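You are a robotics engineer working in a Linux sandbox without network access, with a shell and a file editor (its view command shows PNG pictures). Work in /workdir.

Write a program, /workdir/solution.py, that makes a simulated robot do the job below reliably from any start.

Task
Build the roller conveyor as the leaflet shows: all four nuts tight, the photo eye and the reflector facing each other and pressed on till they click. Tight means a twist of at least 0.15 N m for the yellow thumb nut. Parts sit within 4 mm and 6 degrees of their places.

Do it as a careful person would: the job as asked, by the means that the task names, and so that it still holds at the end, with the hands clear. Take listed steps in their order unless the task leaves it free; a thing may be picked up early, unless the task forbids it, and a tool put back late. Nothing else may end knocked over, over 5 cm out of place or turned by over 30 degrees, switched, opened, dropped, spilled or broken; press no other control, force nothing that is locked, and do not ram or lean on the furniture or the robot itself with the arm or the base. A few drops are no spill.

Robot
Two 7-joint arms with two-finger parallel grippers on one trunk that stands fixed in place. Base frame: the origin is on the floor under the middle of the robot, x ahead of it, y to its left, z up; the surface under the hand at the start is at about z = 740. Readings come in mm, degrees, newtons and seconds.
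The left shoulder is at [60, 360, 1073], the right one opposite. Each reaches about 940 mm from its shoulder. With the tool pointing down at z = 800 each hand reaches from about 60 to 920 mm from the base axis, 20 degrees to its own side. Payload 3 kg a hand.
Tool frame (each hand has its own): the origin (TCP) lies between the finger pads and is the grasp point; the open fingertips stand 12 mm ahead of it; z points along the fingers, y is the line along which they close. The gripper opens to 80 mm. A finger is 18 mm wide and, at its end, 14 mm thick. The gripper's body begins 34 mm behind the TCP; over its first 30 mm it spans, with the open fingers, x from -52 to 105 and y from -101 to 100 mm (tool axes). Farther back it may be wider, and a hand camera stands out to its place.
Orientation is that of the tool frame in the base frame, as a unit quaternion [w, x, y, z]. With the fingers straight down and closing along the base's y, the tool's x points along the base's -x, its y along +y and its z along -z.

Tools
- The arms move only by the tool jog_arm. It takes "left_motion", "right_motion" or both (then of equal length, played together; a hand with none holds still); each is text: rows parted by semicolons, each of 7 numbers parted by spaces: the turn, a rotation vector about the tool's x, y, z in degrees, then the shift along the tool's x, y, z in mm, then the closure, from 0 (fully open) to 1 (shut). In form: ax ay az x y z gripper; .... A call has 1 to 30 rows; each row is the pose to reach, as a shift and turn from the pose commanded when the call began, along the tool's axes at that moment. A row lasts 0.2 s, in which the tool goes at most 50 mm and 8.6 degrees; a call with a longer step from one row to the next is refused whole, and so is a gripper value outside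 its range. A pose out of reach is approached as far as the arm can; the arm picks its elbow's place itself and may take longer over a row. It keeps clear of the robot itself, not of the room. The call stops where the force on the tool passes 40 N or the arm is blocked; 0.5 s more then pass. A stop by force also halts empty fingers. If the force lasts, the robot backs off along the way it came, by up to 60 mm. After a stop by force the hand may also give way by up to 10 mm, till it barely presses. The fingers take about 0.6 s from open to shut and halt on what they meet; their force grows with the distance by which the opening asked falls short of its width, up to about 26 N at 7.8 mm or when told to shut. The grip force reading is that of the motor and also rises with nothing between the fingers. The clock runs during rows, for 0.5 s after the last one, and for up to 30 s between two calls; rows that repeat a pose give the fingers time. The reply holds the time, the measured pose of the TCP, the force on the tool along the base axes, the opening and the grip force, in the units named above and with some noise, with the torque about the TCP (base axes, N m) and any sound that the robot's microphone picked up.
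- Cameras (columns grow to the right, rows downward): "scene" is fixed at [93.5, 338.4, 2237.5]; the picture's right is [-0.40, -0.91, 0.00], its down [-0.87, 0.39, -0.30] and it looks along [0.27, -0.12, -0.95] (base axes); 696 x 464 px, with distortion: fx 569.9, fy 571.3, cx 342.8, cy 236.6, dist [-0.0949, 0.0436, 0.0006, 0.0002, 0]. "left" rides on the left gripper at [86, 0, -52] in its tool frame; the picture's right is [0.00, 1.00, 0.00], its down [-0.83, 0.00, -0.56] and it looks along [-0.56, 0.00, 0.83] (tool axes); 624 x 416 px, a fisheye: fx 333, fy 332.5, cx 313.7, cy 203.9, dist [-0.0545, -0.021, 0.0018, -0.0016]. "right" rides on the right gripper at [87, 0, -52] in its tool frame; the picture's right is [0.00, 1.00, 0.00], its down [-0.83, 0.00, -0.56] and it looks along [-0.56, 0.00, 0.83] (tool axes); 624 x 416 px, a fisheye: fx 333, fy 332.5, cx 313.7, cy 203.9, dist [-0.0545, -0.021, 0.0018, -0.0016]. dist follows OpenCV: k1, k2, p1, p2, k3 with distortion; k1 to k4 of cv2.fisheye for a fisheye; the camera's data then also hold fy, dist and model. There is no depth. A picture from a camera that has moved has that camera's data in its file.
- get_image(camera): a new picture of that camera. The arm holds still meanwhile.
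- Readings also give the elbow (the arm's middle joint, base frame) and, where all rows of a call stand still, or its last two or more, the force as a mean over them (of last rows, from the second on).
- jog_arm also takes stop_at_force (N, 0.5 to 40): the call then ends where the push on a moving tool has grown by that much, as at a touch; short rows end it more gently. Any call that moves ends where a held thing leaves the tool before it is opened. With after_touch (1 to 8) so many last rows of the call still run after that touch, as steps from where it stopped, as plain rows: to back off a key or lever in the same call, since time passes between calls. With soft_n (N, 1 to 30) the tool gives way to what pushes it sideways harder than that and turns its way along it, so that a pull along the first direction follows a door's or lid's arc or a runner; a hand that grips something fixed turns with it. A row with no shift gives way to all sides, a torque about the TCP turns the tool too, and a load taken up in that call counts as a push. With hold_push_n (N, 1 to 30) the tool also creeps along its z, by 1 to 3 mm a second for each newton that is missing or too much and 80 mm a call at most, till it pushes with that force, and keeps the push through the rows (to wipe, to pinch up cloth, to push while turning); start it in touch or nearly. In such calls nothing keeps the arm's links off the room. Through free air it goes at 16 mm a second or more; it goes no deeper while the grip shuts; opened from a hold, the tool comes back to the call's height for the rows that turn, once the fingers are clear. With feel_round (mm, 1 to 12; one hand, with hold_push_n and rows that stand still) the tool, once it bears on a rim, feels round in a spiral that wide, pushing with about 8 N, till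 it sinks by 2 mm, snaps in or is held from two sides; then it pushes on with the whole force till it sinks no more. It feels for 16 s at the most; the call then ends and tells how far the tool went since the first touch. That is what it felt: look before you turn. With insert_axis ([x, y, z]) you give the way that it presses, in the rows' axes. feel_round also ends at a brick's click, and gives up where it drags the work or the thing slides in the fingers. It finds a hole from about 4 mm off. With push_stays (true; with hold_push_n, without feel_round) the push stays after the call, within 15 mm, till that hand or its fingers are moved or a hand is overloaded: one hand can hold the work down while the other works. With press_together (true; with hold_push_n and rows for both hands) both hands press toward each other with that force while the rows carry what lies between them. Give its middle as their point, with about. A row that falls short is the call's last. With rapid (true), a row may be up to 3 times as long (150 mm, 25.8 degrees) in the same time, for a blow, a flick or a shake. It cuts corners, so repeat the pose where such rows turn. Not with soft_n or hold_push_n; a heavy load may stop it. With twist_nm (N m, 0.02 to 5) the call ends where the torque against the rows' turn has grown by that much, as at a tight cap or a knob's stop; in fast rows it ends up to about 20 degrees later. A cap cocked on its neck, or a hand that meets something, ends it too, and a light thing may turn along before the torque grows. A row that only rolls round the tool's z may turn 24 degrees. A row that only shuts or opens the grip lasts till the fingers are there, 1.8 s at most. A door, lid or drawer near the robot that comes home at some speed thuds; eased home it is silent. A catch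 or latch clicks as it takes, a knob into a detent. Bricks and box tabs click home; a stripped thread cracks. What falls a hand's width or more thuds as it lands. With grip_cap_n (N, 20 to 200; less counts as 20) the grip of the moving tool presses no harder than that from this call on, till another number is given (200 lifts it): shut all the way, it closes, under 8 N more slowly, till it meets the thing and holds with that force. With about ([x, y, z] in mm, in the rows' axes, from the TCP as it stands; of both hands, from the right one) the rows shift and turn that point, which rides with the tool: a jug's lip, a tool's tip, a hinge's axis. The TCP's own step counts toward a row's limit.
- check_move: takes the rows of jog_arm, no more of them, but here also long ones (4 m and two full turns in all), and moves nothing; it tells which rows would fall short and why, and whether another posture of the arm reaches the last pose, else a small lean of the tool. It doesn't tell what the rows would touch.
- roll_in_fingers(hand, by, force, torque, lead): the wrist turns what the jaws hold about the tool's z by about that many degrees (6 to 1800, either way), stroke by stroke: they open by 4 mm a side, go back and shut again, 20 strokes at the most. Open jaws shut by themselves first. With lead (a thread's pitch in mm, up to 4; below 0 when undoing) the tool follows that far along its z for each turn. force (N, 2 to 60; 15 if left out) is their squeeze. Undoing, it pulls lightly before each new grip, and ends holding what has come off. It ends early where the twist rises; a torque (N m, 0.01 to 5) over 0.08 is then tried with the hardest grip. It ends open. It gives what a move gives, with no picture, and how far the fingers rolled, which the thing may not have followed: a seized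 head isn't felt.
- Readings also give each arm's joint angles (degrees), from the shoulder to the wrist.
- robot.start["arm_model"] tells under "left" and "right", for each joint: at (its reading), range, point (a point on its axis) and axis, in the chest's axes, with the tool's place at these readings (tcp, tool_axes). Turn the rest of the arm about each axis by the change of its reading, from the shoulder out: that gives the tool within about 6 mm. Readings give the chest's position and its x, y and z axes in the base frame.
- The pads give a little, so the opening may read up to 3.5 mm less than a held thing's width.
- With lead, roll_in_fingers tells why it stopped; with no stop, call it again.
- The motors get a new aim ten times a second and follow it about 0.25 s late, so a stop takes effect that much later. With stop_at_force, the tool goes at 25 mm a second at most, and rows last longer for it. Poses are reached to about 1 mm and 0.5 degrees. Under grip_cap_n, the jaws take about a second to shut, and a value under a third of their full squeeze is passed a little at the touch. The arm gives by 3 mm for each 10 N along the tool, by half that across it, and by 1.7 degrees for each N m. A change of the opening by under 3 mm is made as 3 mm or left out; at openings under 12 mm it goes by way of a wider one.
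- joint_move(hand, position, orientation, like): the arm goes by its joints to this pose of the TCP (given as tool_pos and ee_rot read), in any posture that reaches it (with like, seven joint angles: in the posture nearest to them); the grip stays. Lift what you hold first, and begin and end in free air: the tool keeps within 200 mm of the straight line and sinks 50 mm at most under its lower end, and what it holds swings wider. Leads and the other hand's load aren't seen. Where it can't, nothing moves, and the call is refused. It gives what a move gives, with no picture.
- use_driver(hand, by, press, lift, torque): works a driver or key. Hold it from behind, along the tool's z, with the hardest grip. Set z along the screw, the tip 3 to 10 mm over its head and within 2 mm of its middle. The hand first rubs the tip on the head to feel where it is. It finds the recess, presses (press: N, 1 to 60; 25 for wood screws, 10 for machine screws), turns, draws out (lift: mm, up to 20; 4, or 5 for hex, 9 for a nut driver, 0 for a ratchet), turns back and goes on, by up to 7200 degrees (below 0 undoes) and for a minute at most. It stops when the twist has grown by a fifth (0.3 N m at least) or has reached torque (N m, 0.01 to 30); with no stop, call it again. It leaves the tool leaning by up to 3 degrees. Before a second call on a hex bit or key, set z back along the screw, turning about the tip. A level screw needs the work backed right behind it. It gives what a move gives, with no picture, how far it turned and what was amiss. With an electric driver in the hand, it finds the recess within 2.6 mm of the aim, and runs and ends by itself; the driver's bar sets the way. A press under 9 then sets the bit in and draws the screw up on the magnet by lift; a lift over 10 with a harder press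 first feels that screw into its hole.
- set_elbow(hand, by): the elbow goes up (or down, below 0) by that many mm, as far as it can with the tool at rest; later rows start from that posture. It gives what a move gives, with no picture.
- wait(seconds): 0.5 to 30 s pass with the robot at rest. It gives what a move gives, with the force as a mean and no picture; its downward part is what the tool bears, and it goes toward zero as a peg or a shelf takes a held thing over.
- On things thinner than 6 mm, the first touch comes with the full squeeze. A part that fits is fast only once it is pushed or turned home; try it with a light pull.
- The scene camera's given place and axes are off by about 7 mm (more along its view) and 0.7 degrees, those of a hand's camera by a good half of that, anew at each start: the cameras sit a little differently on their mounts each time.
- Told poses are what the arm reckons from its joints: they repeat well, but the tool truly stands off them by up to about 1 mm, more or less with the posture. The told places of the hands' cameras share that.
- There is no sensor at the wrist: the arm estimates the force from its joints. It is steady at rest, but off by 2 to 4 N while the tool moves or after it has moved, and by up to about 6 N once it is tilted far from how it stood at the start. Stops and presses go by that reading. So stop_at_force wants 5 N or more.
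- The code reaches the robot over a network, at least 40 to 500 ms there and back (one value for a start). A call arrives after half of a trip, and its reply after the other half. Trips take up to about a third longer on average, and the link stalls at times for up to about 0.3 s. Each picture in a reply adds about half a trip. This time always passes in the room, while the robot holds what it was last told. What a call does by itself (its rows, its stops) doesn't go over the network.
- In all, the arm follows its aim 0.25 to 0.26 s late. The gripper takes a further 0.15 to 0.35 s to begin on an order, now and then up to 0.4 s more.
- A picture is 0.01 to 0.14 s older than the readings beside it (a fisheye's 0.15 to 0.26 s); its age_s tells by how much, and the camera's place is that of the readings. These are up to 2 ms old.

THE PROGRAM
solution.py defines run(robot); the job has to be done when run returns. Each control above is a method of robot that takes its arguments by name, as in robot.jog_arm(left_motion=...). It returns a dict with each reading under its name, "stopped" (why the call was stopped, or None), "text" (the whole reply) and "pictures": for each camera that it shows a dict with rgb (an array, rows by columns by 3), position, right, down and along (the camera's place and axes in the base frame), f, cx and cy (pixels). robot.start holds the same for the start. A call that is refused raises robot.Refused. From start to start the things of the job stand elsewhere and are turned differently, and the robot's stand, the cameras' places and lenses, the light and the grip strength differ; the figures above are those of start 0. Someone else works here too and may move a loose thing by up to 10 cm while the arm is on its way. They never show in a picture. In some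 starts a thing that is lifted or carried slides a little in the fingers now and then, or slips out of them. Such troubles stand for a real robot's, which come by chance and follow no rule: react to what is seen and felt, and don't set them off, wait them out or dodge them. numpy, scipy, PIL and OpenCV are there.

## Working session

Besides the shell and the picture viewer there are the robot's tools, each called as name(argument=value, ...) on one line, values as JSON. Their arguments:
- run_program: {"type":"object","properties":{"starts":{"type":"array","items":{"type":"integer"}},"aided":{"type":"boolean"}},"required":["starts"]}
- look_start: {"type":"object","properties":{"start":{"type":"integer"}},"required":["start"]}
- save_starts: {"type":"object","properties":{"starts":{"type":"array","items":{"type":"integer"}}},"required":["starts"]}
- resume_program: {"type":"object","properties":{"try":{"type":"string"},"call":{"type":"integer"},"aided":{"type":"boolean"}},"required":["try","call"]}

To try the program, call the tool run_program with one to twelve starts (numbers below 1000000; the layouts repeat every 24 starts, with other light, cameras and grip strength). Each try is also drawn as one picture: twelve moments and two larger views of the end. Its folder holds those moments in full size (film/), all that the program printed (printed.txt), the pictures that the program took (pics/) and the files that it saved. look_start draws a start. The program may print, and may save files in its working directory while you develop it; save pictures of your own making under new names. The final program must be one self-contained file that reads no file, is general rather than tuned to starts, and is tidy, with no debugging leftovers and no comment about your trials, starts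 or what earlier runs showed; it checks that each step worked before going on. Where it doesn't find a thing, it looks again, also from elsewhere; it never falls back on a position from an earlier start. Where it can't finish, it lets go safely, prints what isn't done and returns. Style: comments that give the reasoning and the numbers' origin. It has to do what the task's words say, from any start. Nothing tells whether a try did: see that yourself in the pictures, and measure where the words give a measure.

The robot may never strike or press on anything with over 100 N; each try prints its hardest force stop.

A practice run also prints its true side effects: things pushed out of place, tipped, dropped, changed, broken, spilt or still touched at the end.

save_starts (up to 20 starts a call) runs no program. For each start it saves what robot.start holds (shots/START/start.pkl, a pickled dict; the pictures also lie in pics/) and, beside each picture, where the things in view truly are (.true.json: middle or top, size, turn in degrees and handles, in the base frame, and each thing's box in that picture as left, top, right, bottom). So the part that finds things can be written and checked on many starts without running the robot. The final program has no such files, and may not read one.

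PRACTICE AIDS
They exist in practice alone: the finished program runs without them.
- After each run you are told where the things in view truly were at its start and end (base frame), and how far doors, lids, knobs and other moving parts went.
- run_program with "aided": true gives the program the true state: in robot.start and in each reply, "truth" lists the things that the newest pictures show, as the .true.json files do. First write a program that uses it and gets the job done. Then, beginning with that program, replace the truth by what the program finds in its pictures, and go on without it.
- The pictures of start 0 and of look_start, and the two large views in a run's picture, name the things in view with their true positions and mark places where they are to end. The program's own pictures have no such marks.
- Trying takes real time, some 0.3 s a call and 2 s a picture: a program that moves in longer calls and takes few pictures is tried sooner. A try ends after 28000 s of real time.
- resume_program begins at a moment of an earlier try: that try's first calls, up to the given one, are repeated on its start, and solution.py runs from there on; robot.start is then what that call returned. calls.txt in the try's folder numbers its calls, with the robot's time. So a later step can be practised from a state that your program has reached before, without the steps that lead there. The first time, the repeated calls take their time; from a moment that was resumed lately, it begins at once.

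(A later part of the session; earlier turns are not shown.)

View /workdir/view/q.png

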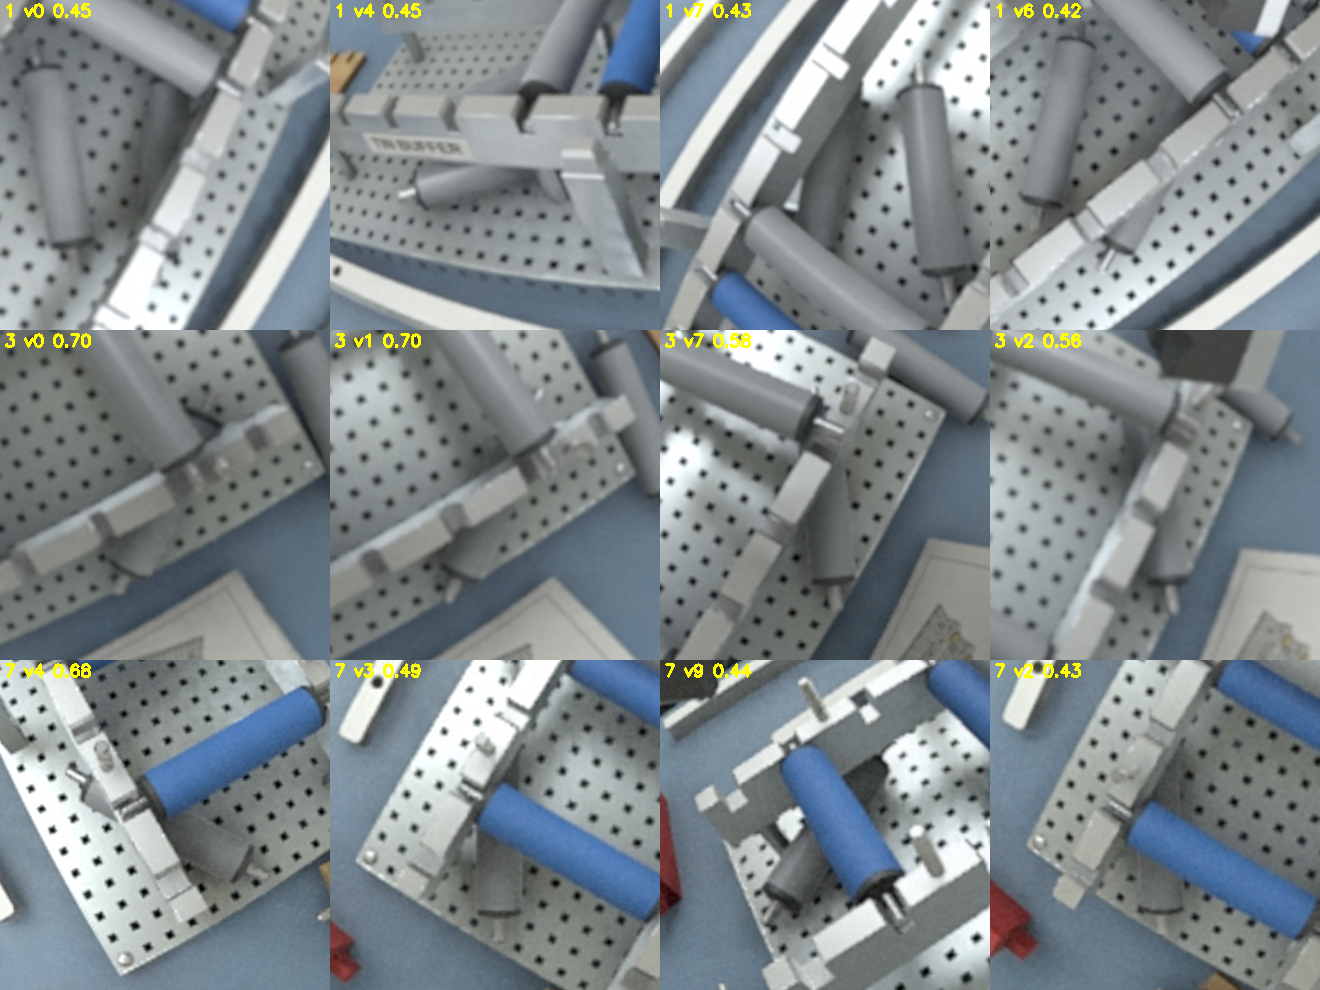

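```bash
cd /workdir; wc -l src/*.py; diff -r src src_bak_2230 && echo same; ls runs 2>/dev/null | tail -3; ls; cat dev/lib.py
```

```text
    16 src/00_about.py
    86 src/10_geometry.py
    13 src/15_sizes.py
   105 src/20_camera.py
   107 src/25_solids.py
    74 src/30_kin.py
   157 src/35_arm.py
   143 src/40_plate.py
   198 src/45_shapes.py
   128 src/50_parts.py
   200 src/55_search.py
   395 src/60_planner.py
    65 src/65_pilot.py
   257 src/70_lookout.py
   315 src/80_builder.py
  2259 total
same
038_start17
038_start18
038_start19
dev
pics
runs
shots
solution.py
src
src_bak_1400
src_bak_1730
src_bak_1930
src_bak_2145
src_bak_2230
start0
view
import glob,json,pickle,time,sys,re
for f in sorted(glob.glob('/workdir/src/[0-9]*.py')): exec(compile(open(f).read(),f,'exec'))
np.set_printoptions(suppress=True,precision=2,linewidth=170)
def picture(path):
    path=path[:-4] if path.endswith('.png') else path
    d=json.load(open(path+'.json')); d['rgb']=cv2.imread(path+'.png')[...,::-1].copy(); return d
def save(name,rgb,k=1):
    if rgb.dtype!=np.uint8: rgb=np.clip(rgb,0,255).astype(np.uint8)
    if k!=1: rgb=cv2.resize(rgb,None,fx=k,fy=k,interpolation=cv2.INTER_CUBIC)
    cv2.imwrite('/workdir/view/'+name,rgb[...,::-1] if rgb.ndim==3 else rgb)
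def tiles(ims,cols):
    ims=list(ims); h=max(i.shape[0] for i in ims); w=max(i.shape[1] for i in ims)
    ims=[np.pad(i,((0,h-i.shape[0]),(0,w-i.shape[1]))+((0,0),)*(i.ndim-2)) for i in ims]
    while len(ims)%cols: ims.append(np.zeros_like(ims[0]))
    return np.vstack([np.hstack(ims[i:i+cols]) for i in range(0,len(ims),cols)])
def label(im,s):
    im=np.ascontiguousarray(im); cv2.putText(im,str(s),(4,16),0,0.55,(255,255,0),2); return im
def six(T): return np.r_[T[:3,3],turn_vector(T[:3,:3])]
def start_truth(s):
    out=[]
    for c in ('scene','left','right'):
        for t in json.load(open(f'/workdir/shots/{s}/pics/000_{c}.true.json'))['things']:
            if not any(o['name']==t['name'] and o['centre']==t['centre'] for o in out): out.append(t)
    return out
def start(s): return pickle.load(open(f'/workdir/shots/{s}/start.pkl','rb'))
def tool_of(o,side):
    w,x,y,z=o[side+'_ee_rot']; return pose(o[side+'_tool_pos'],Rotation.from_quat([x,y,z,w]).as_matrix())
def survey(s):
    f=glob.glob(f'/workdir/runs/00[89]_start{s}/survey.pkl')
    if not f: return None
    out=[]; st=start(s)
    for side,o in pickle.load(open(f[0],'rb')):
        v=View(o['pictures'][side]); v.side=side
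        v.mount=inv(tool_of(st,side))@View(st['pictures'][side]).told
        v.tool=v.told@inv(v.mount)
        out.append(v)
    return out
def world(s):
    C=pickle.load(open('/workdir/dev/calib.pkl','rb')).get(s)
    if C is None: return None,None
    V=survey(s)
    for v in V:
        E,b=C[v.side]; v.T=shifted(v.told@E,b); v.tool=shifted(v.tool,b)
    for side,ks in (('left',(0,1)),('right',(8,9))):
        b=bench_shade([V[k] for k in ks],C['plate'])
        for v in V:
            if v.side==side: v.bench=b
    return V,C['plate']
DEBUG=False
def draw(v,shape,T,r=40,screens=None,size=300,gamma=.7):
    uv=v.project(T[:3,3]); d=norm(v.eye-T[:3,3]); k=size/2/(333*r/d)
    M=np.array([[-k,0,size/2+k*uv[0]],[0,-k,size/2+k*uv[1]]])
    im=cv2.warpAffine(v.rgb,M,(size,size),flags=cv2.INTER_CUBIC); im=(255*(im/255)**gamma).astype(np.uint8)
    if shape is None: return im
    p,n,c=shape.outline(v,T,screens)
    for q,cc in zip(v.project(apply(T,p))@M[:,:2].T+M[:,2],c): cv2.circle(im,(int(q[0]*4),int(q[1]*4)),4,(0,255,0) if cc else (255,0,255),-1,shift=2)
    return im
KINDS={k.name:k for k in PARTS+(TRAY,)}; KINDS.update(rail=RAIL,nut=NUT)
def shot(path,s=0,state=None):
    side='left' if 'left' in path.split('/')[-1] else 'right'
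    st=start(s); v=View(picture(path)); m=inv(tool_of(st,side))@View(st['pictures'][side]).told
    C=pickle.load(open(state or '/workdir/dev/state0.pkl','rb')); mount,b=C[side]
    v.tool=shifted(v.told@inv(m),b); v.T=v.tool@mount; v.bench=shot.bench[side]; return v
def records(path):
    out=[]
    with open(path,'rb') as f:
        while True:
            try: out.append(pickle.load(f))
            except EOFError: return out
def rundir(r): return glob.glob(f'/workdir/runs/{r}' if '_' in str(r) else f'/workdir/runs/*_start{r}')[-1] if '_' in str(r) else sorted(glob.glob(f'/workdir/runs/*_start{r}'))[-1]
class Run:
    def __init__(s,r):
        s.d=rundir(r); s.replies=records(s.d+'/replies.pkl'); s.meta={m['n']:m for m in records(s.d+'/views.pkl')}; s.snaps=records(s.d+'/snaps.pkl')
        s.start=s.replies[0][2]; s.Refused=KeyError
        if glob.glob(s.d+'/origin.txt'):
            o=Run(open(s.d+'/origin.txt').read()); s.start=o.start; n0=min([x['n'] for x in s.snaps]+[n-2 for n in s.meta]); s.replies=[None]*n0+s.replies
        else:
            for c in s.start['pictures']: s.start['pictures'][c]=picture(f'{s.d}/pics/000_{c}')
        s.files=sorted(glob.glob(s.d+'/pics/*.png'),key=lambda f:int(f.split('/')[-1].split('_')[0]))
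        s.neutral={}
        if any('bench' in m for m in s.meta.values()):
            f=s.d+'/neutral.pkl'
            if not glob.glob(f): pickle.dump({side:camera_shade([s.view(n) for n,m in s.meta.items() if m['side']==side and m['bench'] is None][-5:],s.snaps[0]['site']['plate']) for side in ('left','right')},open(f,'wb'))
            s.neutral=pickle.load(open(f,'rb'))
            for m in s.meta.values(): m['neutral']=None if m['bench'] is None else s.neutral[m['side']]
    def view(s,n):
        m=s.meta[n]; v=View(picture(s.files[list(s.meta).index(n)-len(s.meta)])); vars(v).update(m); return v
    def builder(s,n):
        S=[x for x in s.snaps if x['n']<=n][-1]; B=Builder(s); site=B.site
        for k,v in S['site'].items(): setattr(site,k,Boxes(v) if k in ('frame','tall','walls') else v)
        def th(d): t=Thing(KINDS[d['kind']],d['T']); vars(t).update({k:v for k,v in d.items() if k!='kind'}); return t
        site.loose=[th(d) for d in S['loose']]; site.mounted=[th(d) for d in S['mounted']]; site.lost=[th(d) for d in S['lost'] if isinstance(d,dict)]; site.doubts=[]
        for a,d in zip(B.arms,S['arms']): vars(a).update(d); a.neutral=s.neutral.get(a.side,a.neutral); a.load=None if d['load'] is None else site.loose[d['load']]
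        B.n=S['n']; return B
    def truth(s,n): return s.replies[n][2].get('truth')
```

```bash
cd /workdir; cat src/00_about.py src/10_geometry.py src/15_sizes.py src/20_camera.py
```

```text
"""Builds the roller conveyor as its leaflet shows.

How it goes about it:
1. It finds the frame by the hole grid of its plate. The grid also serves as a gauge for the two hand
   cameras, which sit a little differently on their mounts each time.
2. It reads from the leaflet which slots take the blue rollers and which post takes the reflector.
3. It goes over the bench and fits a model of each part to the pictures.
4. It mounts the parts in the leaflet's order: blue rollers, grey rollers, guide rails, thumb nuts,
   end stop, reflector, photo eye. A part that is hemmed in or lies the wrong way is first pushed
   free, set aside or turned. Each part is looked at anew before it is gripped, sighted in the
   fingers over its seat, and checked there by sight, and by its twist or click.
5. After any surprise it puts down what it holds, looks again and plans anew.

Lengths are in mm, angles in degrees, forces in N. A pose is a 4 x 4 matrix, in the base frame
unless said otherwise.
"""
from collections import Counter, namedtuple
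from contextlib import contextmanager, suppress
from functools import cache, cached_property
from itertools import islice, product

import numpy as np
import cv2
from scipy import ndimage
from scipy.optimize import least_squares
from scipy.spatial.transform import Rotation

X, Y, Z = np.eye(3)
CORNERS = np.array(list(product((-1, 1), repeat=3)))


def rot(axis, degrees):
    return Rotation.from_rotvec(np.asarray(axis, float) * np.radians(degrees)).as_matrix()


def turn_vector(R):
    return np.degrees(Rotation.from_matrix(R).as_rotvec())


def pose(p=(0, 0, 0), R=None):
    T = np.eye(4)
    T[:3, 3] = p
    if R is not None:
        T[:3, :3] = R
    return T


def nudge(v):
    """The pose of a shift v[:3] (mm) with a rotation vector v[3:] (degrees)."""
    return pose(v[:3], rot(v[3:6], 1))


def inv(T):
    return pose(-T[:3, :3].T @ T[:3, 3], T[:3, :3].T)


def apply(T, points):
    return np.asarray(points, float) @ T[:3, :3].T + T[:3, 3]


def shifted(T, d):
    return pose(T[:3, 3] + d, T[:3, :3])


def raised(T, level):
    return shifted(T, max(level - T[2, 3], 0) * Z)


def apart(A, B):
    """How far two poses lie apart, in mm and in degrees."""
    return norm(A[:3, 3] - B[:3, 3]), norm(turn_vector(A[:3, :3] @ B[:3, :3].T))


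def heading(v):
    return np.degrees(np.arctan2(v[1], v[0]))


def wrap(degrees, period=360):
    return (degrees + period / 2) % period - period / 2


def norm(v):
    return np.linalg.norm(v, axis=-1)


def hand_down(yaw=0.0, pitch=0.0):
    """Fingers down with the camera looking toward `yaw`; `pitch` swings the fingers that way too."""
    return rot(Z, yaw) @ rot(Y, -pitch) @ np.diag([-1.0, 1.0, -1.0])


def lean(T):
    """How many degrees the fingers of a hand pose (or of many) are off straight down."""
    return np.degrees(np.arccos(np.clip(-T[..., 2, 2], -1, 1)))


def level_frame(T):
    """Upright axes at a thing, with x along whichever of its own axes lies flattest."""
    return pose(T[:3, 3], rot(Z, heading(T[:3, 0] if abs(T[2, 0]) < 0.8 else T[:3, 2])))


def unit(v):
    return v / np.maximum(norm(v), 1e-9)[..., None]
BENCH = 740.0           # height of the bench top, as the task gives it

# The frame, measured from close pictures. Its origin is the middle of the plate's hole grid,
# x runs across the conveyor (away from the robot), y along it (to the left), z up.
PITCH = 12.7                                    # the plate has 15 x 28 square holes at half an inch
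HOLE_X, HOLE_Y = (np.arange(15) - 7) * PITCH, (np.arange(28) - 13.5) * PITCH
PLATE_LEVEL = 11.3                              # of the holes above the bench; things lie on the plate at 13
BAR_X, BAR_TOP, AXLE = 52.0, 58.7, 50.7         # the two side bars, 12 thick, and the rollers' height
SLOT_Y = 150.0 - 38.0 * np.arange(8)            # roller slots, from the left
STOP_Y, STOP_SEAT = -150.0, 36.6                # the end stop's slot, and its underside when seated
STUD_Y, STUD_TOP = (131.0, -97.0), 81.2
POST_X, POST_Y, POST_SEAT, POST_TOP = 85.0, -40.0, 64.7, 73.0
LEAFLET_LEAN = 28.3                             # degrees back from upright
class View:
    """A picture with its lens; T carries the camera's axes (right, down, along) into the base frame."""

    def __init__(self, picture):
        self.rgb = np.ascontiguousarray(picture["rgb"][..., :3])
        u, _, vt = np.linalg.svd(np.array([picture[k] for k in ("right", "down", "along")], float).T)
        self.told = pose(picture["position"], u @ vt)
        self.T = self.told.copy()
        self.focal = np.array([picture["f"], picture.get("fy", picture["f"])], float)
        self.centre = np.array([picture["cx"], picture["cy"]], float)
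        self.dist = np.array(picture["dist"], float)
        self.size = np.array(self.rgb.shape[1::-1])
        self.tool, self.opening = np.eye(4), 80.0       # the hand's pose and opening tell what it hides
        self.neutral = None

    @cached_property
    def tint(self):
        """How much each pixel looks like each colour; kept as bytes, since a search holds many pictures."""
        return [np.rint(255 * image).astype(np.uint8) for image in tints(self.rgb, self.neutral)]

    @cached_property
    def smooth(self):
        return cv2.GaussianBlur(self.rgb.astype(np.float32), (0, 0), 0.6)

    @property
    def eye(self):
        return self.T[:3, 3]

    def project(self, points, T=None):
        T = self.T if T is None else T
        q = (np.asarray(points, float) - T[:3, 3]) @ T[:3, :3]
        r = np.maximum(np.hypot(q[..., 0], q[..., 1]), 1e-9)
        angle = np.arctan2(r, q[..., 2])
        inside = np.minimum(angle, 1.2)             # the lens polynomial folds back farther out
        scale = (angle + inside ** 3 * np.polyval(self.dist[::-1], inside ** 2)) / r
        return q[..., :2] * scale[..., None] * self.focal + self.centre

    def inside(self, uv, margin=3):
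        """Within the picture and within the lens's bright circle, which ends at about 0.98 rad."""
        return ((uv >= margin) & (uv <= self.size - 1 - margin)).all(-1) & (norm((uv - self.centre) / self.focal) < 0.93)

    def sees(self, points, screens=None):
        """Whether each point is in the picture, and behind neither the hand nor one of the boxes `screens`."""
        seen = self.inside(self.project(points))
        screens = hand_screens(self.opening).moved(self.tool) + (screens or Boxes())
        seen[seen] = ~screens.hide(self.eye, points[seen])
        return seen

    @staticmethod
    def sample(image, uv):
        flat = uv.astype(np.float32).reshape(-1, uv.shape[-2], 2)
        out = cv2.remap(image, flat[..., 0], flat[..., 1], cv2.INTER_LINEAR, borderMode=cv2.BORDER_CONSTANT)
        return out.reshape(uv.shape[:-1] + image.shape[2:])

    def shows(self, colour, uv):
        """How much the picture looks like the colour at each of these places, from 0 to 1."""
        return self.sample(self.tint[colour], uv) / np.float32(255)


def sheet(T, xs, ys):
    """The points (x, y, 0) of the frame T as a raster: rows go with x, columns with y."""
    return T[:3, 3] + np.asarray(xs)[:, None, None] * T[:3, 0] + np.asarray(ys)[None, :, None] * T[:3, 1]


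ANY, BENCH_BLUE, BLUE, PLAIN, GREY, WHITE, BLACK, YELLOW, RED, ORANGE, WOOD = range(11)
COLOURLESS = (PLAIN, GREY, WHITE, BLACK)


def shades(rgb):
    """Log red over green, log blue over green and log green: the first two don't change with the light."""
    r, g, b = np.log(cv2.GaussianBlur(rgb.astype(np.float32), (0, 0), 0.7) + 1).transpose(2, 0, 1)
    return np.stack([r - g, b - g, g], -1)


def camera_shade(views, plate):
    """How one camera renders things: its colour cast by the plate's bare metal, its brightness by the bench."""
    metal = sheet(plate, HOLE_X[1:] - PITCH / 2, HOLE_Y[1:] - PITCH / 2)
    ground = sheet(shifted(plate, -PLATE_LEVEL * Z), np.arange(-240, 90, 6.0), np.r_[-480:-200:6.0, 200:480:6.0])
    metal, ground = (np.median(np.vstack([v.sample(shades(v.rgb), v.project(points))[v.sees(points)] for v in views]), 0)
                     for points in (metal, ground))
    return np.array([metal[0] + 0.05, metal[1], ground[2]], np.float32)     # the metal is a little less red than white


def tints(rgb, neutral):
    """For each pixel, how much it looks like each of the colours above, from 0 to 1.

    The bounds lie midway between the colours that the parts show. The bench, 0.19 less red and
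    0.18 bluer than white, is the measure of lightness in each picture."""
    shade = shades(rgb) - neutral
    on_bench = (np.abs(shade[..., :2] - (-0.19, 0.18)) < 0.07).all(-1) & (shade[..., 2] > -1.2)
    light = shade[..., 2] - (np.median(shade[on_bench, 2]) if on_bench.sum() > 3000 else 0)
    redness = shade[..., 0]
    warmth = redness - shade[..., 1]
    hue = redness / np.maximum(warmth, 0.2)

    def above(value, bound, blur):
        return np.clip(0.5 + (value - bound) / blur, 0, 1)

    plain = above(warmth, -0.18, 0.16) * above(-warmth, -0.3, 0.2)
    warm = above(warmth, 0.45, 0.3)
    amber = above(hue, 0.25, 0.1) * above(-hue, -0.68, 0.15)
    return [0 * light, above(-warmth, 0.18, 0.16) * above(warmth, -0.68, 0.25), above(-warmth, 0.68, 0.25), plain,
            plain * above(light, -0.55, 0.3) * above(-light, -0.68, 0.2), plain * above(light, 0.35, 0.3),
            plain * above(-light, 0.1, 0.4), warm * above(-hue, -0.25, 0.1), warm * above(hue, 0.68, 0.15),
            amber * above(redness, 0.41, 0.12), amber * above(warmth, 0.3, 0.2) * above(-redness, -0.52, 0.12)]
```

```bash
cd /workdir; cat src/25_solids.py src/45_shapes.py src/50_parts.py
```

```text
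class Boxes:
    """A set of boxes, each a pose and three half sizes: what a hand may hit and what hides things."""

    def __init__(self, items=()):
        self.items = list(items)

    def __add__(self, other):
        return Boxes(self.items + other.items)

    @cached_property
    def arrays(self):
        return np.array([B for B, _ in self.items]).reshape(-1, 4, 4), np.array([h for _, h in self.items]).reshape(-1, 3)

    def moved(self, T):
        return Boxes((T @ B, half) for B, half in self.items)

    def near(self, point, reach):
        B, half = self.arrays
        outside = np.abs(np.einsum("kj,kji->ki", point - B[:, :3, 3], B[:, :3, :3])) - half
        return Boxes(item for item, d in zip(self.items, norm(np.maximum(outside, 0))) if d < reach)

    def gap(self, points):
        """The distance from each point to the nearest box, below zero inside one."""
        nearest = np.full(points.shape[:-1], 1e3, np.float32)
        for B, half in self.items:
            d = np.abs((points - B[:3, 3]) @ B[:3, :3]) - half
            nearest = np.minimum(nearest, norm(np.maximum(d, 0)) + np.minimum(d.max(-1), 0))
        return nearest

    def clearance(self, poses, obstacles, enough=20.0):
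        """How far these boxes keep from the obstacles at each of the poses, by separating axes."""
        least = np.full(len(poses), enough)
        if not len(poses):
            return least
        A, mine = self.arrays
        A = poses[:, None] @ A
        middle = A[..., :3, 3].mean((0, 1))
        for B, half in obstacles.near(middle, (norm(A[..., :3, 3] - middle) + norm(mine)).max() + enough).items:
            t = (A[..., :3, 3] - B[:3, 3]) @ B[:3, :3]
            n, m = np.nonzero(norm(np.maximum(np.abs(t) - half, 0)) - norm(mine) < least[:, None])
            R = A[n, m, :3, :3].transpose(0, 2, 1) @ B[:3, :3]
            axes = np.concatenate([np.broadcast_to(np.eye(3), R.shape), R] + [np.cross(e, R) for e in (X, Y, Z)], 1)
            apart = (np.abs(axes @ t[n, m, :, None]) - np.abs(axes @ R.transpose(0, 2, 1)) @ mine[m, :, None])[..., 0]
            apart = (apart - np.abs(axes) @ half - 1e-3) / (norm(axes) + 1e-6)
            np.minimum.at(least, n, apart.max(1))
        return least

    def hide(self, eye, points, grow=0.0):
        """Whether the line of sight to each point passes through a box."""
        rays = (points - eye).reshape(-1, 3)
        directions, hidden = unit(rays), np.zeros(len(rays), bool)
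        for B, half in self.items:
            middle, radius = B[:3, 3] - eye, norm(half + grow)
            toward = np.flatnonzero(directions @ middle > np.sqrt(norm(middle) ** 2 - radius ** 2)
                                    if norm(middle) > radius else ~hidden)
            if len(toward):
                start, step = -middle @ B[:3, :3], rays[toward] @ B[:3, :3] + 1e-9
                a, b = (-half - grow - start) / step, (half + grow - start) / step
                enter, leave = np.minimum(a, b).max(-1), np.maximum(a, b).min(-1)
                hidden[toward] |= (enter < leave) & (leave > 0) & (enter < 1)
        return hidden.reshape(points.shape[:-1])


def box(xs, ys, zs):
    spans = np.array([xs, ys, zs], float)
    return pose(spans.mean(1)), np.abs(spans[:, 1] - spans[:, 0]) / 2


def frame_boxes():
    items = [box((-95.5, 95.5), (-178, 178), (-PLATE_LEVEL, 0.5))]
    for s in (-1, 1):
        items.append(box((46 * s, 58 * s), (-166, 166), (28.7, BAR_TOP)))
        items.append(box((79 * s, 91 * s), (POST_Y - 8, POST_Y + 8), (0, POST_TOP)))
        items += [box((49 * s, 55 * s), (y - 3, y + 3), (BAR_TOP, STUD_TOP)) for y in STUD_Y]
        items += [box((47 * s, 57 * s), (y - 5, y + 5), (0, 28.7)) for y in (-152, 0, 152)]
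    return Boxes(items)


def leaflet_boxes(T):
    """The sheet, and behind it the prop that it leans on."""
    prop = Boxes([box((20, 195), (-211, 211), (0, 35)), box((110, 195), (-211, 211), (0, 205))])
    return Boxes([box((0, 3), (-211, 211), (0, 297))]).moved(T) + prop.moved(T @ pose(R=rot(Y, -LEAFLET_LEAN)))


def hand_boxes(opening):
    """The hand in its tool frame, measured by touch. The pads are exact; the rest carries 2 mm of margin."""
    items = [box((-21, 21), (-103, 103), (-60, -32.5)), box((-26.5, 26.5), (-103, 103), (-107, -56)),
             box((-54, -20), (-19, 19), (-100, -42.5)), box((-48, 48), (-48, 48), (-215, -95)),
             box((20, 85), (-11, 11), (-100, -69)),                                             # the camera's bracket
             (pose((93, 0, -66), rot(Y, -34)), np.array([14.5, 17, 14.5]))]                     # and its housing
    for s in (-1, 1):
        y = opening / 2
        items += [box((-9, 9), (s * y, s * (y + 14)), (-7, 12)),
                  box((-11, 11), (s * y, s * (y + 18)), (-13, -7)),
                  box((-11, 11), (s * y, s * (y + 27)), (-34, -13))]
    return Boxes(items)


def hand_screens(opening):
    """The fingers and the hand's body as its own camera sees them, a little enlarged."""
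    items = [box((-25, 25), (-105, 105), (-110, -32))]
    for s in (-1, 1):
        y = opening / 2
        items += [box((-10.5, 10.5), (s * (y - 0.5), s * (y + 16)), (-9, 13.5)),
                  box((-12, 12), (s * (y + 4), s * (y + 23)), (-20, -7)),
                  box((-12, 12), (s * (y - 2), s * (y + 30)), (-34, -20))]
    return Boxes(items)
class Prism:
    """A convex piece of a part: its face planes, and sample points on its edges and faces."""

    def __init__(self, outline, low, high, colour, T=np.eye(4)):
        a = np.c_[outline, np.zeros(len(outline))]
        b = np.roll(a, -1, 0)
        side = np.cross(b - a, Z) / norm(b - a)[:, None]
        edges, faces = [], []           # (point, tangent, one face's normal, the other's), (point, normal)

        def steps(length, spacing):
            n = max(int(length / spacing), 1)
            return (np.arange(n) + 0.5) / n

        marks = np.diff(np.r_[0, np.cumsum(norm(b - a))] // 3)      # about one edge point in 3 mm all round
        for i, n in enumerate(side):
            length = norm(b[i] - a[i])
            if high - low > 1:
                edges += [(a[i] + Z * (low + s * (high - low)), Z, side[i - 1], n) for s in steps(high - low, 3)]
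                if length > 5 or (i % 3 == 0 and len(a) > 8):
                    faces += [(a[i] + t * (b[i] - a[i]) + Z * (low + s * (high - low)), n)
                              for s in steps(high - low, 5) for t in steps(length, 5)]
            for z, cap in ((low, -Z), (high, Z)) if marks[i] or high - low < 1 else ():
                edges += [(a[i] + t * (b[i] - a[i]) + z * Z, (b[i] - a[i]) / length, n, cap) for t in steps(length, 3)]
        corner, span = a.min(0), a.max(0) - a.min(0)
        for p in (corner + span * (s, t, 0) for s in steps(span[0], 4) for t in steps(span[1], 4)):
            if (((p - a) * side).sum(1) < -1).all():
                faces += [(p + low * Z, -Z), (p + high * Z, Z)]
        self.edges, self.faces = np.array(edges) @ T[:3, :3].T, np.array(faces).reshape(-1, 2, 3) @ T[:3, :3].T
        self.edges[:, 0] += T[:3, 3]
        self.faces[:, 0] += T[:3, 3]
        self.normals = np.vstack([side, -Z, Z]) @ T[:3, :3].T
        self.offsets = np.r_[(side * a).sum(1), -low, high] + self.normals @ T[:3, 3]
        self.colour = colour
        middle, half = T @ pose(corner + span / 2 + Z * (low + high) / 2), (span + Z * (high - low)) / 2
        # Two crossed boxes cover a thick drum more closely than one.
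        cuts = [(1, 0.71, 1), (0.71, 1, 1)] if len(a) > 8 and half[0] > 9 and half[2] > 2 else [(1, 1, 1)]
        self.boxes = Boxes((middle, half * cut) for cut in cuts if half.min() > 0.5)

    def hides(self, eye, points):
        room, rate = self.offsets - 0.02 - self.normals @ eye, (points - eye) @ self.normals.T + 1e-9
        t = room / rate
        enter, leave = np.where(rate < 0, t, 0).max(1), np.where(rate > 0, t, 9).min(1)
        return (enter < leave) & (enter < 0.999)


def block(xs, ys, zs, colour, bevel=0.0):
    corners = np.array([(xs[0], ys[0]), (xs[1], ys[0]), (xs[1], ys[1]), (xs[0], ys[1])], float)
    if bevel:
        corners = [c + bevel * unit(corners[(i + d) % 4] - c) for i, c in enumerate(corners) for d in (-1, 1)]
    return Prism(corners, *zs, colour)


def drum(radius, axis, span, colour, at=(0, 0, 0)):
    angle = np.arange(30) * np.pi / 15
    R = np.eye(3) if axis is Z else rot(Y, 90)
    return Prism(radius * np.c_[np.cos(angle), np.sin(angle)], *span, colour, pose(at, R))


class Shape:
    """A part's form as prisms. Those thinner than a millimetre are marks on it, such as the mouth of a hole."""

    def __init__(self, *pieces):
        self.pieces = pieces
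        self.boxes = sum((p.boxes for p in pieces), Boxes())
        self.edges = np.vstack([p.edges for p in pieces])
        self.faces = np.vstack([p.faces for p in pieces])
        self.edge_colour = np.concatenate([np.full(len(p.edges), p.colour) for p in pieces])
        self.face_colour = np.concatenate([np.full(len(p.faces), p.colour) for p in pieces])

    def open_to(self, view, T, points, screens):
        eye = apply(inv(T), view.eye)
        seen = view.sees(apply(T, points) + 0.8 * unit(view.eye - T[:3, 3]), screens)
        for piece in self.pieces:
            seen &= ~piece.hides(eye, points)
        return seen

    def outline(self, view, T, screens):
        """The edge points that show: place, outward direction in the picture, and the colour inside the rim."""
        p, tangent, one, other = self.edges.transpose(1, 0, 2)
        toward = unit(apply(inv(T), view.eye) - p)
        a, b = (one * toward).sum(1), (other * toward).sum(1)
        rim = (a > 0) != (b > 0)
        crease = (np.minimum(a, b) > 0.25) & ((one * other).sum(1) < 0.5)
        keep = np.flatnonzero(rim | crease)
        keep = keep[self.open_to(view, T, p[keep], screens)]
        uv = view.project(apply(T, p[keep]))
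        along = unit(view.project(apply(T, p[keep] + 0.1 * tangent[keep])) - uv)
        normal = along[:, ::-1] * (1, -1)
        outward = view.project(apply(T, p[keep] + 0.1 * (one + other)[keep])) - uv
        normal *= np.sign((normal * outward).sum(1) + 1e-12)[:, None]
        return p[keep], normal, self.edge_colour[keep] * rim[keep]

    def exposure(self, view, T, screens):
        """The share of the part's near side that the picture shows."""
        p, n = self.faces.transpose(1, 0, 2)
        facing = p[(unit(apply(inv(T), view.eye) - p) * n).sum(1) > 0.3]
        return self.open_to(view, T, facing, screens).mean()

    def likeness(self, views, T, screens=None, alone=False, shaded=False):
        """How well the part's colours show where it would be (0 to 1).

        alone: and not all round it too. shaded: under the hand, where white may look grey and grey black."""
        found, colours = [np.zeros(0)], [np.zeros(0, int)]
        for view in views:
            p, n = self.faces.transpose(1, 0, 2)
            keep = np.flatnonzero(((unit(apply(inv(T), view.eye) - p) * n).sum(1) > 0.3) & (self.face_colour != ANY))
            keep = keep[self.open_to(view, T, p[keep], screens)]
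            for colour in set(self.face_colour[keep]):
                mine = p[keep[self.face_colour[keep] == colour]]
                sought = PLAIN if shaded and colour in (GREY, WHITE) else colour
                found.append(view.shows(sought, view.project(apply(T, mine))[None])[0])
                colours.append(np.full(len(mine), colour))
            if alone:
                p, normal, colour = self.outline(view, T, screens)
                main = self.pieces[0].colour
                beyond = view.project(apply(T, p)) + normal * 3 * view.focal / norm(view.eye - T[:3, 3])
                if (colour == main).any():
                    found.append(1 - view.shows(main, beyond[None, colour == main])[0])
                    colours.append(np.full(len(found[-1]), ANY))
        found, colours = np.concatenate(found), np.concatenate(colours)
        if not len(found):
            return 0.0
        # Small patches of another colour, like the lens, tell a part's ends apart, so they count for more.
        weight = 1 / np.sqrt(np.bincount(colours)[colours] + 5)
        return float(found @ weight / weight.sum())


def fit(shape, T, views, doubt, axes=np.eye(3), screens=None, trust=0.0):
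    """Moves a shape from the pose T till its edges lie on those of the pictures.

    doubt is how far T may be off along and about `axes` (mm, degrees; 0 holds it fixed). Returns the
    pose and how well it shows there (0 to 1), by the share of edge points that found an edge and by
    the colours. Shade and glare change colours, so the more trust that it is there, the less they count."""
    doubt = np.array(doubt, float)
    free = np.flatnonzero(doubt)
    centre = pose(T[:3, 3], axes)
    dice = np.random.default_rng(0)

    def posed(x):
        change = np.zeros(6)
        change[free] = x * doubt[free]
        return centre @ nudge(change) @ inv(centre) @ T

    x, share = np.zeros(len(free)), 0.0
    for width in (1.0, 0.3, 0.0, 0.0):
        traces = [(view, *shape.outline(view, posed(x), screens)) for view in views]
        traces = [t for t in traces if len(t[1]) > 3]
        if sum(len(t[1]) for t in traces) < 12:
            return T, 0.0
        here, near = posed(x), [posed(x + 0.01 * e) for e in np.eye(len(x))]
        slopes = np.vstack([np.stack([((view.project(apply(N, p)) - view.project(apply(here, p))) * normal).sum(1)
                                      for N in near], 1) for view, p, normal, _ in traces]) / 0.01
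        reach = int(np.clip(2.5 * width * np.percentile(norm(slopes), 90), 4, 60))
        strength, evidence = (np.vstack(e) for e in zip(*(
            across_edges(view, view.project(apply(here, p)), normal, colour, reach) for view, p, normal, colour in traces)))
        rows = np.arange(len(slopes))
        if width:
            # A random search that narrows round its best guesses is not caught by a stray edge nearby.
            step, spread = np.zeros(len(x)), np.full(len(x), width)
            for _ in range(5):
                blur = max(0.25 * np.median(norm(slopes * spread)), 0.6)
                profile = ndimage.gaussian_filter1d(evidence, 2 * blur, axis=1) * np.sqrt(1 + blur * blur)
                tries = step + spread * dice.standard_normal((500, len(x)))
                at = np.clip(np.rint(2 * (tries @ slopes.T + reach)).astype(int), 0, 4 * reach)
                score = profile[rows, at].mean(1) - 0.004 * ((x + tries) ** 2).sum(1)
                best = tries[np.argsort(-score)[:20]]
                step, spread = best[:6].mean(0), 0.3 * spread + 0.8 * best.std(0)
        else:
            offsets = np.arange(-2 * reach, 2 * reach + 1) / 2
            peak = np.clip((strength * np.exp(-offsets ** 2 / 8)).argmax(1), 3, len(offsets) - 4)
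            hill = strength[rows[:, None], peak[:, None] + np.arange(-3, 4)]
            hill = np.maximum(hill - 0.5 * hill.max(1, keepdims=True), 1e-6)
            miss = offsets[peak] + hill @ np.arange(-3, 4) / 2 / hill.sum(1)
            sure, step = np.clip(evidence[rows, peak], 0, 1), np.zeros(len(x))
            for _ in range(6):
                # Neighbouring points err together, so each counts as if it were good to only 2 pixels.
                weight = sure / (1 + ((miss - slopes @ step) / 0.6) ** 2) / 4
                stiffness = slopes.T @ (weight[:, None] * slopes) + np.eye(len(x))
                step = np.linalg.solve(stiffness, slopes.T @ (weight * miss) - x)
            found = (np.abs(miss - slopes @ step) < 1.2) & (sure > 0.2)
            # A long part that has slid along x still fits on its sides, so its ends have to show by themselves.
            ends = (slopes[:, 0] / np.abs(slopes[:, 0]).max()) ** 2
            share = np.clip(2 * (found @ ends + 1.5) / (ends.sum() + 1.5) - 0.2 if trust else 1, 0, found.mean())
        x = x + step
    return posed(x), np.sqrt(share * (trust + (1 - trust) * shape.likeness(views, posed(x), screens, shaded=trust > 0)))


def across_edges(view, uv, normal, colours, reach):
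    """On lines across the edge points, in half pixels: the picture's slope, and the evidence for this edge."""
    lines = uv[:, None] + np.arange(-2 * reach - 3, 2 * reach + 4)[:, None] / 2 * normal[:, None]
    rgb = view.sample(view.smooth, lines)
    strength = norm(rgb[:, 4:-2] - rgb[:, 2:-4])
    evidence = strength / (strength + 0.05 * (norm(rgb[:, 3:-3]) + 60))
    for colour in set(colours) - {ANY}:
        mine = colours == colour
        tint = view.shows(colour, lines[mine])
        evidence[mine] = 0.7 * evidence[mine] + 0.6 * (tint[:, :-6] - tint[:, 6:])
    return strength, evidence * view.inside(lines[:, 3:-3])
UPRIGHT = np.eye(3)


class Kind:
    """A sort of part.

    rests: the turns in which it can lie; twins: the turns that leave it looking the same;
    bulk: the half sizes of its body without pins or tabs; grips: (the hand's pose in the part's
    frame, the width between the pads, a cost, whether the part can be mounted in this grip);
    rise: how far over its seat it is clear of the frame; push: the force that seats it."""

    def __init__(self, name, count, colour, shape, rests, twins=(UPRIGHT,), bulk=(), grips=(), rise=0.0, push=0.0):
        self.name, self.count, self.colour, self.shape, self.rests = name, count, colour, shape, rests
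        self.twins = np.array([pose(R=R) for R in twins])
        self.bulk, self.rise, self.push = np.array(bulk, float), rise, push
        self.grips, self.widths, self.costs, self.mounts = (np.array([grip[i] for grip in grips]) for i in range(4))
        self.corners = np.vstack([apply(B, half * CORNERS) for B, half in shape.boxes.items])

    def lying(self, R, x=0.0, y=0.0, level=BENCH):
        return pose((x, y, level - (self.corners @ R[2]).min()), R)


PITCHES = (0, -15, 15, -30, 30, -45, 45)
END_FOR_END = (UPRIGHT, rot(Z, 180))


def side_grips(off_middle, heights, width):
    """For a part that has fallen on its side. Off the middle, they leave room beside them for the other hand."""
    return [(pose(R=rot(X, -90) @ R) @ pose((off_middle, 0, z), hand_down()), width, z / 6, False)
            for z in heights for R in END_FOR_END]


def roller(name, count, colour):
    ends = [drum(radius, X, sorted((s * a, s * b)), tint)
            for s in (-1, 1) for radius, a, b, tint in ((10.4, 40, 43, BLACK), (3, 43, 56.5, ANY))]
    # With the TCP 5 mm over the axle the fingers just pass between two rollers in their slots.
    grips = [(pose((x, 0, z), hand_down(0, pitch)), 22, (x / 35) ** 2 + (z - 5) / 4, True)
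             for x in (0, -14, 14, -28, 28) for z in (5, 7) for pitch in PITCHES]
    return Kind(name, count, colour, Shape(drum(11, X, (-40, 40), colour), *ends), [UPRIGHT],
                [rot(X, roll) @ R for roll in (0, -8, 8, -15, 15) for R in END_FOR_END], (43, 11, 11), grips, 17, 6)


def sensor(name, colour, shape, face, thickness):
    """The sensors lie on their sides and stand on the posts, so the hand takes them at a slant."""
    def around(centre, R, width, cost, mounts):
        return [(pose(centre, R @ rot(Y, pitch)) @ pose((0, 0, -9)), width, cost, mounts) for pitch in range(0, 360, 15)]

    grips = []
    for R in END_FOR_END:
        for z, cost in ((4.5, 0), (9, 0.4), (12, 1)):
            grips += around((face, 0, z), R @ rot(Z, 90), thickness, cost, True)
            grips += around((0, 0, z), R, 24, cost, True)
    for R in (rot(X, 90), rot(X, -90)):
        grips += around((0, 0, 0), R, 42, 0.5, False)
    rests = [rot(Y, 90) @ rot(Z, turn) for turn in (90, -90, 0, 180)] + [UPRIGHT, rot(X, 180)]
    return Kind(name, 1, colour, shape, rests, bulk=(12 + 2 * face, 12, 21), grips=grips, rise=15, push=15)


# The parts as measured in close pictures. Long ones lie along their x; the two sensors stand along
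# their z and look along their x.
BLUE_ROLLER, GREY_ROLLER = roller("blue roller", 2, BLUE), roller("grey roller", 6, GREY)
RAIL = Kind(
    "guide rail", 2, WHITE,
    Shape(block((-148, 148), (-7, 7), (-8, 8), WHITE),
          *(drum(3.7, Z, (z - 0.1, z + 0.1), ANY, (x, 0, 0)) for x in (-114, 114) for z in (-8, 8))),
    [UPRIGHT, rot(X, 90)], END_FOR_END, (148, 7, 8),
    # Held off its middle toward the camera, the rail shows its near hole in the picture.
    [(pose((x, 0, 9), hand_down(0, pitch)), 14, ((x + 30) / 35) ** 2, x < 0 and abs(pitch) < 20)
     for x in (-38, -54, -70, 0) for pitch in PITCHES] + side_grips(40, (8, 12), 16), 28, 8)
NUT = Kind(
    "thumb nut", 4, YELLOW,
    Shape(drum(11.9, Z, (-3, 8), YELLOW), drum(8, Z, (-7.9, -3), ANY), drum(8, Z, (-8, -7.9), PLAIN),
          *(drum(3.1, Z, (z, z + 0.1), ANY) for z in (-8.1, 8))),
    [UPRIGHT, rot(X, 180), rot(Y, 90)], [rot(Z, yaw) for yaw in range(0, 360, 10)], (12.3, 12.3, 8),
    [(pose((0, 0, z), hand_down(0, pitch)), 24.6, (z - 7) / 4, pitch == 0 and z < 10)
     for z in (7, 9.5, 13) for pitch in PITCHES + (-8, 8, -22, 22)]
    # These four turn it by a quarter: from its back onto its rim, and from there onto its foot.
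    + [(pose((-5 * np.sign(pitch), 0, z), hand_down(0, pitch)), 24.6, 1.5, False)
       for z, pitch in ((9.5, 45), (9.5, -45), (-9, 135), (-9, -135))]
    + side_grips(0, (13, 17), 16), 13, 5)
STOP = Kind(
    "end stop", 1, RED,
    Shape(block((-45, 45), (-10, 10), (-23.7, 23.7), RED),
          *(block(xs, (-4, 4), (-12.9, 3.4), RED) for xs in ((-58, -45), (45, 58)))),
    [UPRIGHT, rot(X, 90), rot(X, 180)], END_FOR_END, (45, 10, 23.7),
    [(pose((x, 0, 17), hand_down(0, pitch)), 20, (x / 20) ** 2, abs(x) < 20 and abs(pitch) < 20)
     for x in (0, -16, 16, -32, 32) for pitch in PITCHES] + side_grips(33, (6, 11, 15.5), 47.4), 18, 15)
EYE = sensor("photo eye", BLACK, Shape(
    block((-11.8, 11.8), (-11.6, 11.6), (-20.8, 20), BLACK, 1.2), drum(9, X, (11.8, 16), RED, (0, 0, 7))), 2.1, 27.8)
REFLECTOR = sensor("reflector", ORANGE, Shape(
    block((-11.8, 11.8), (-11.6, 11.6), (-20.8, -11), ORANGE, 1.2),
    block((-6.6, 6.8), (-11.6, 11.6), (-11, 20), ORANGE, 0.8),
    block((6.8, 7.1), (-10, 10), (-7.5, 19), GREY)), 0.2, 13.7)
TRAY = Kind("tray", 2, WOOD, Shape(block((-90, 90), (-39, 39), (-4, 4), WOOD)), [UPRIGHT])
TRAY_PEGS = Boxes(box((-80, 80), ys, (4, 9)) for ys in ((-37, -25), (25, 37)))
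ROLLERS, SENSORS = (BLUE_ROLLER, GREY_ROLLER), (REFLECTOR, EYE)
PARTS = (RAIL, STOP, REFLECTOR, NUT, BLUE_ROLLER, GREY_ROLLER, EYE)


class Thing:
    def __init__(self, kind, T):
        self.kind, self.T = kind, T
        self.misses = 0         # failed tries to take it; each asks for more room at the next
        self.sought = False     # whether it has been looked for since it was lost

    def boxes(self):
        return (self.kind.shape.boxes + (TRAY_PEGS if self.kind is TRAY else Boxes())).moved(self.T)


def all_boxes(things):
    return sum((thing.boxes() for thing in things), Boxes())


def leaflet_steps(blue_slots, reflector_side):
    """Steps 2 to 7 of the leaflet: for each sort of part its seats in the frame, in working order."""
    # Each grey roller goes next to one that is in, so that few have to pass between two neighbours.
    grey_slots = sorted(set(range(8)) - set(blue_slots), key=lambda i: min(abs(i - j) for j in blue_slots))
    middle = np.mean(STUD_Y)

    def post(side):
        return [pose((side * POST_X, POST_Y, POST_SEAT + 21), rot(Z, 90 + 90 * side))]

    return [(BLUE_ROLLER, [pose((0, SLOT_Y[i], AXLE)) for i in blue_slots]),
            (GREY_ROLLER, [pose((0, SLOT_Y[i], AXLE)) for i in grey_slots]),
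            (RAIL, [pose((x, middle, BAR_TOP + 8), rot(Z, 90)) for x in (BAR_X, -BAR_X)]),
            (NUT, [pose((x, y, BAR_TOP + 24)) for x in (BAR_X, -BAR_X) for y in STUD_Y]),
            (STOP, [pose((0, STOP_Y, STOP_SEAT + 23.7))]),
            (REFLECTOR, post(reflector_side)), (EYE, post(-reflector_side))]
```

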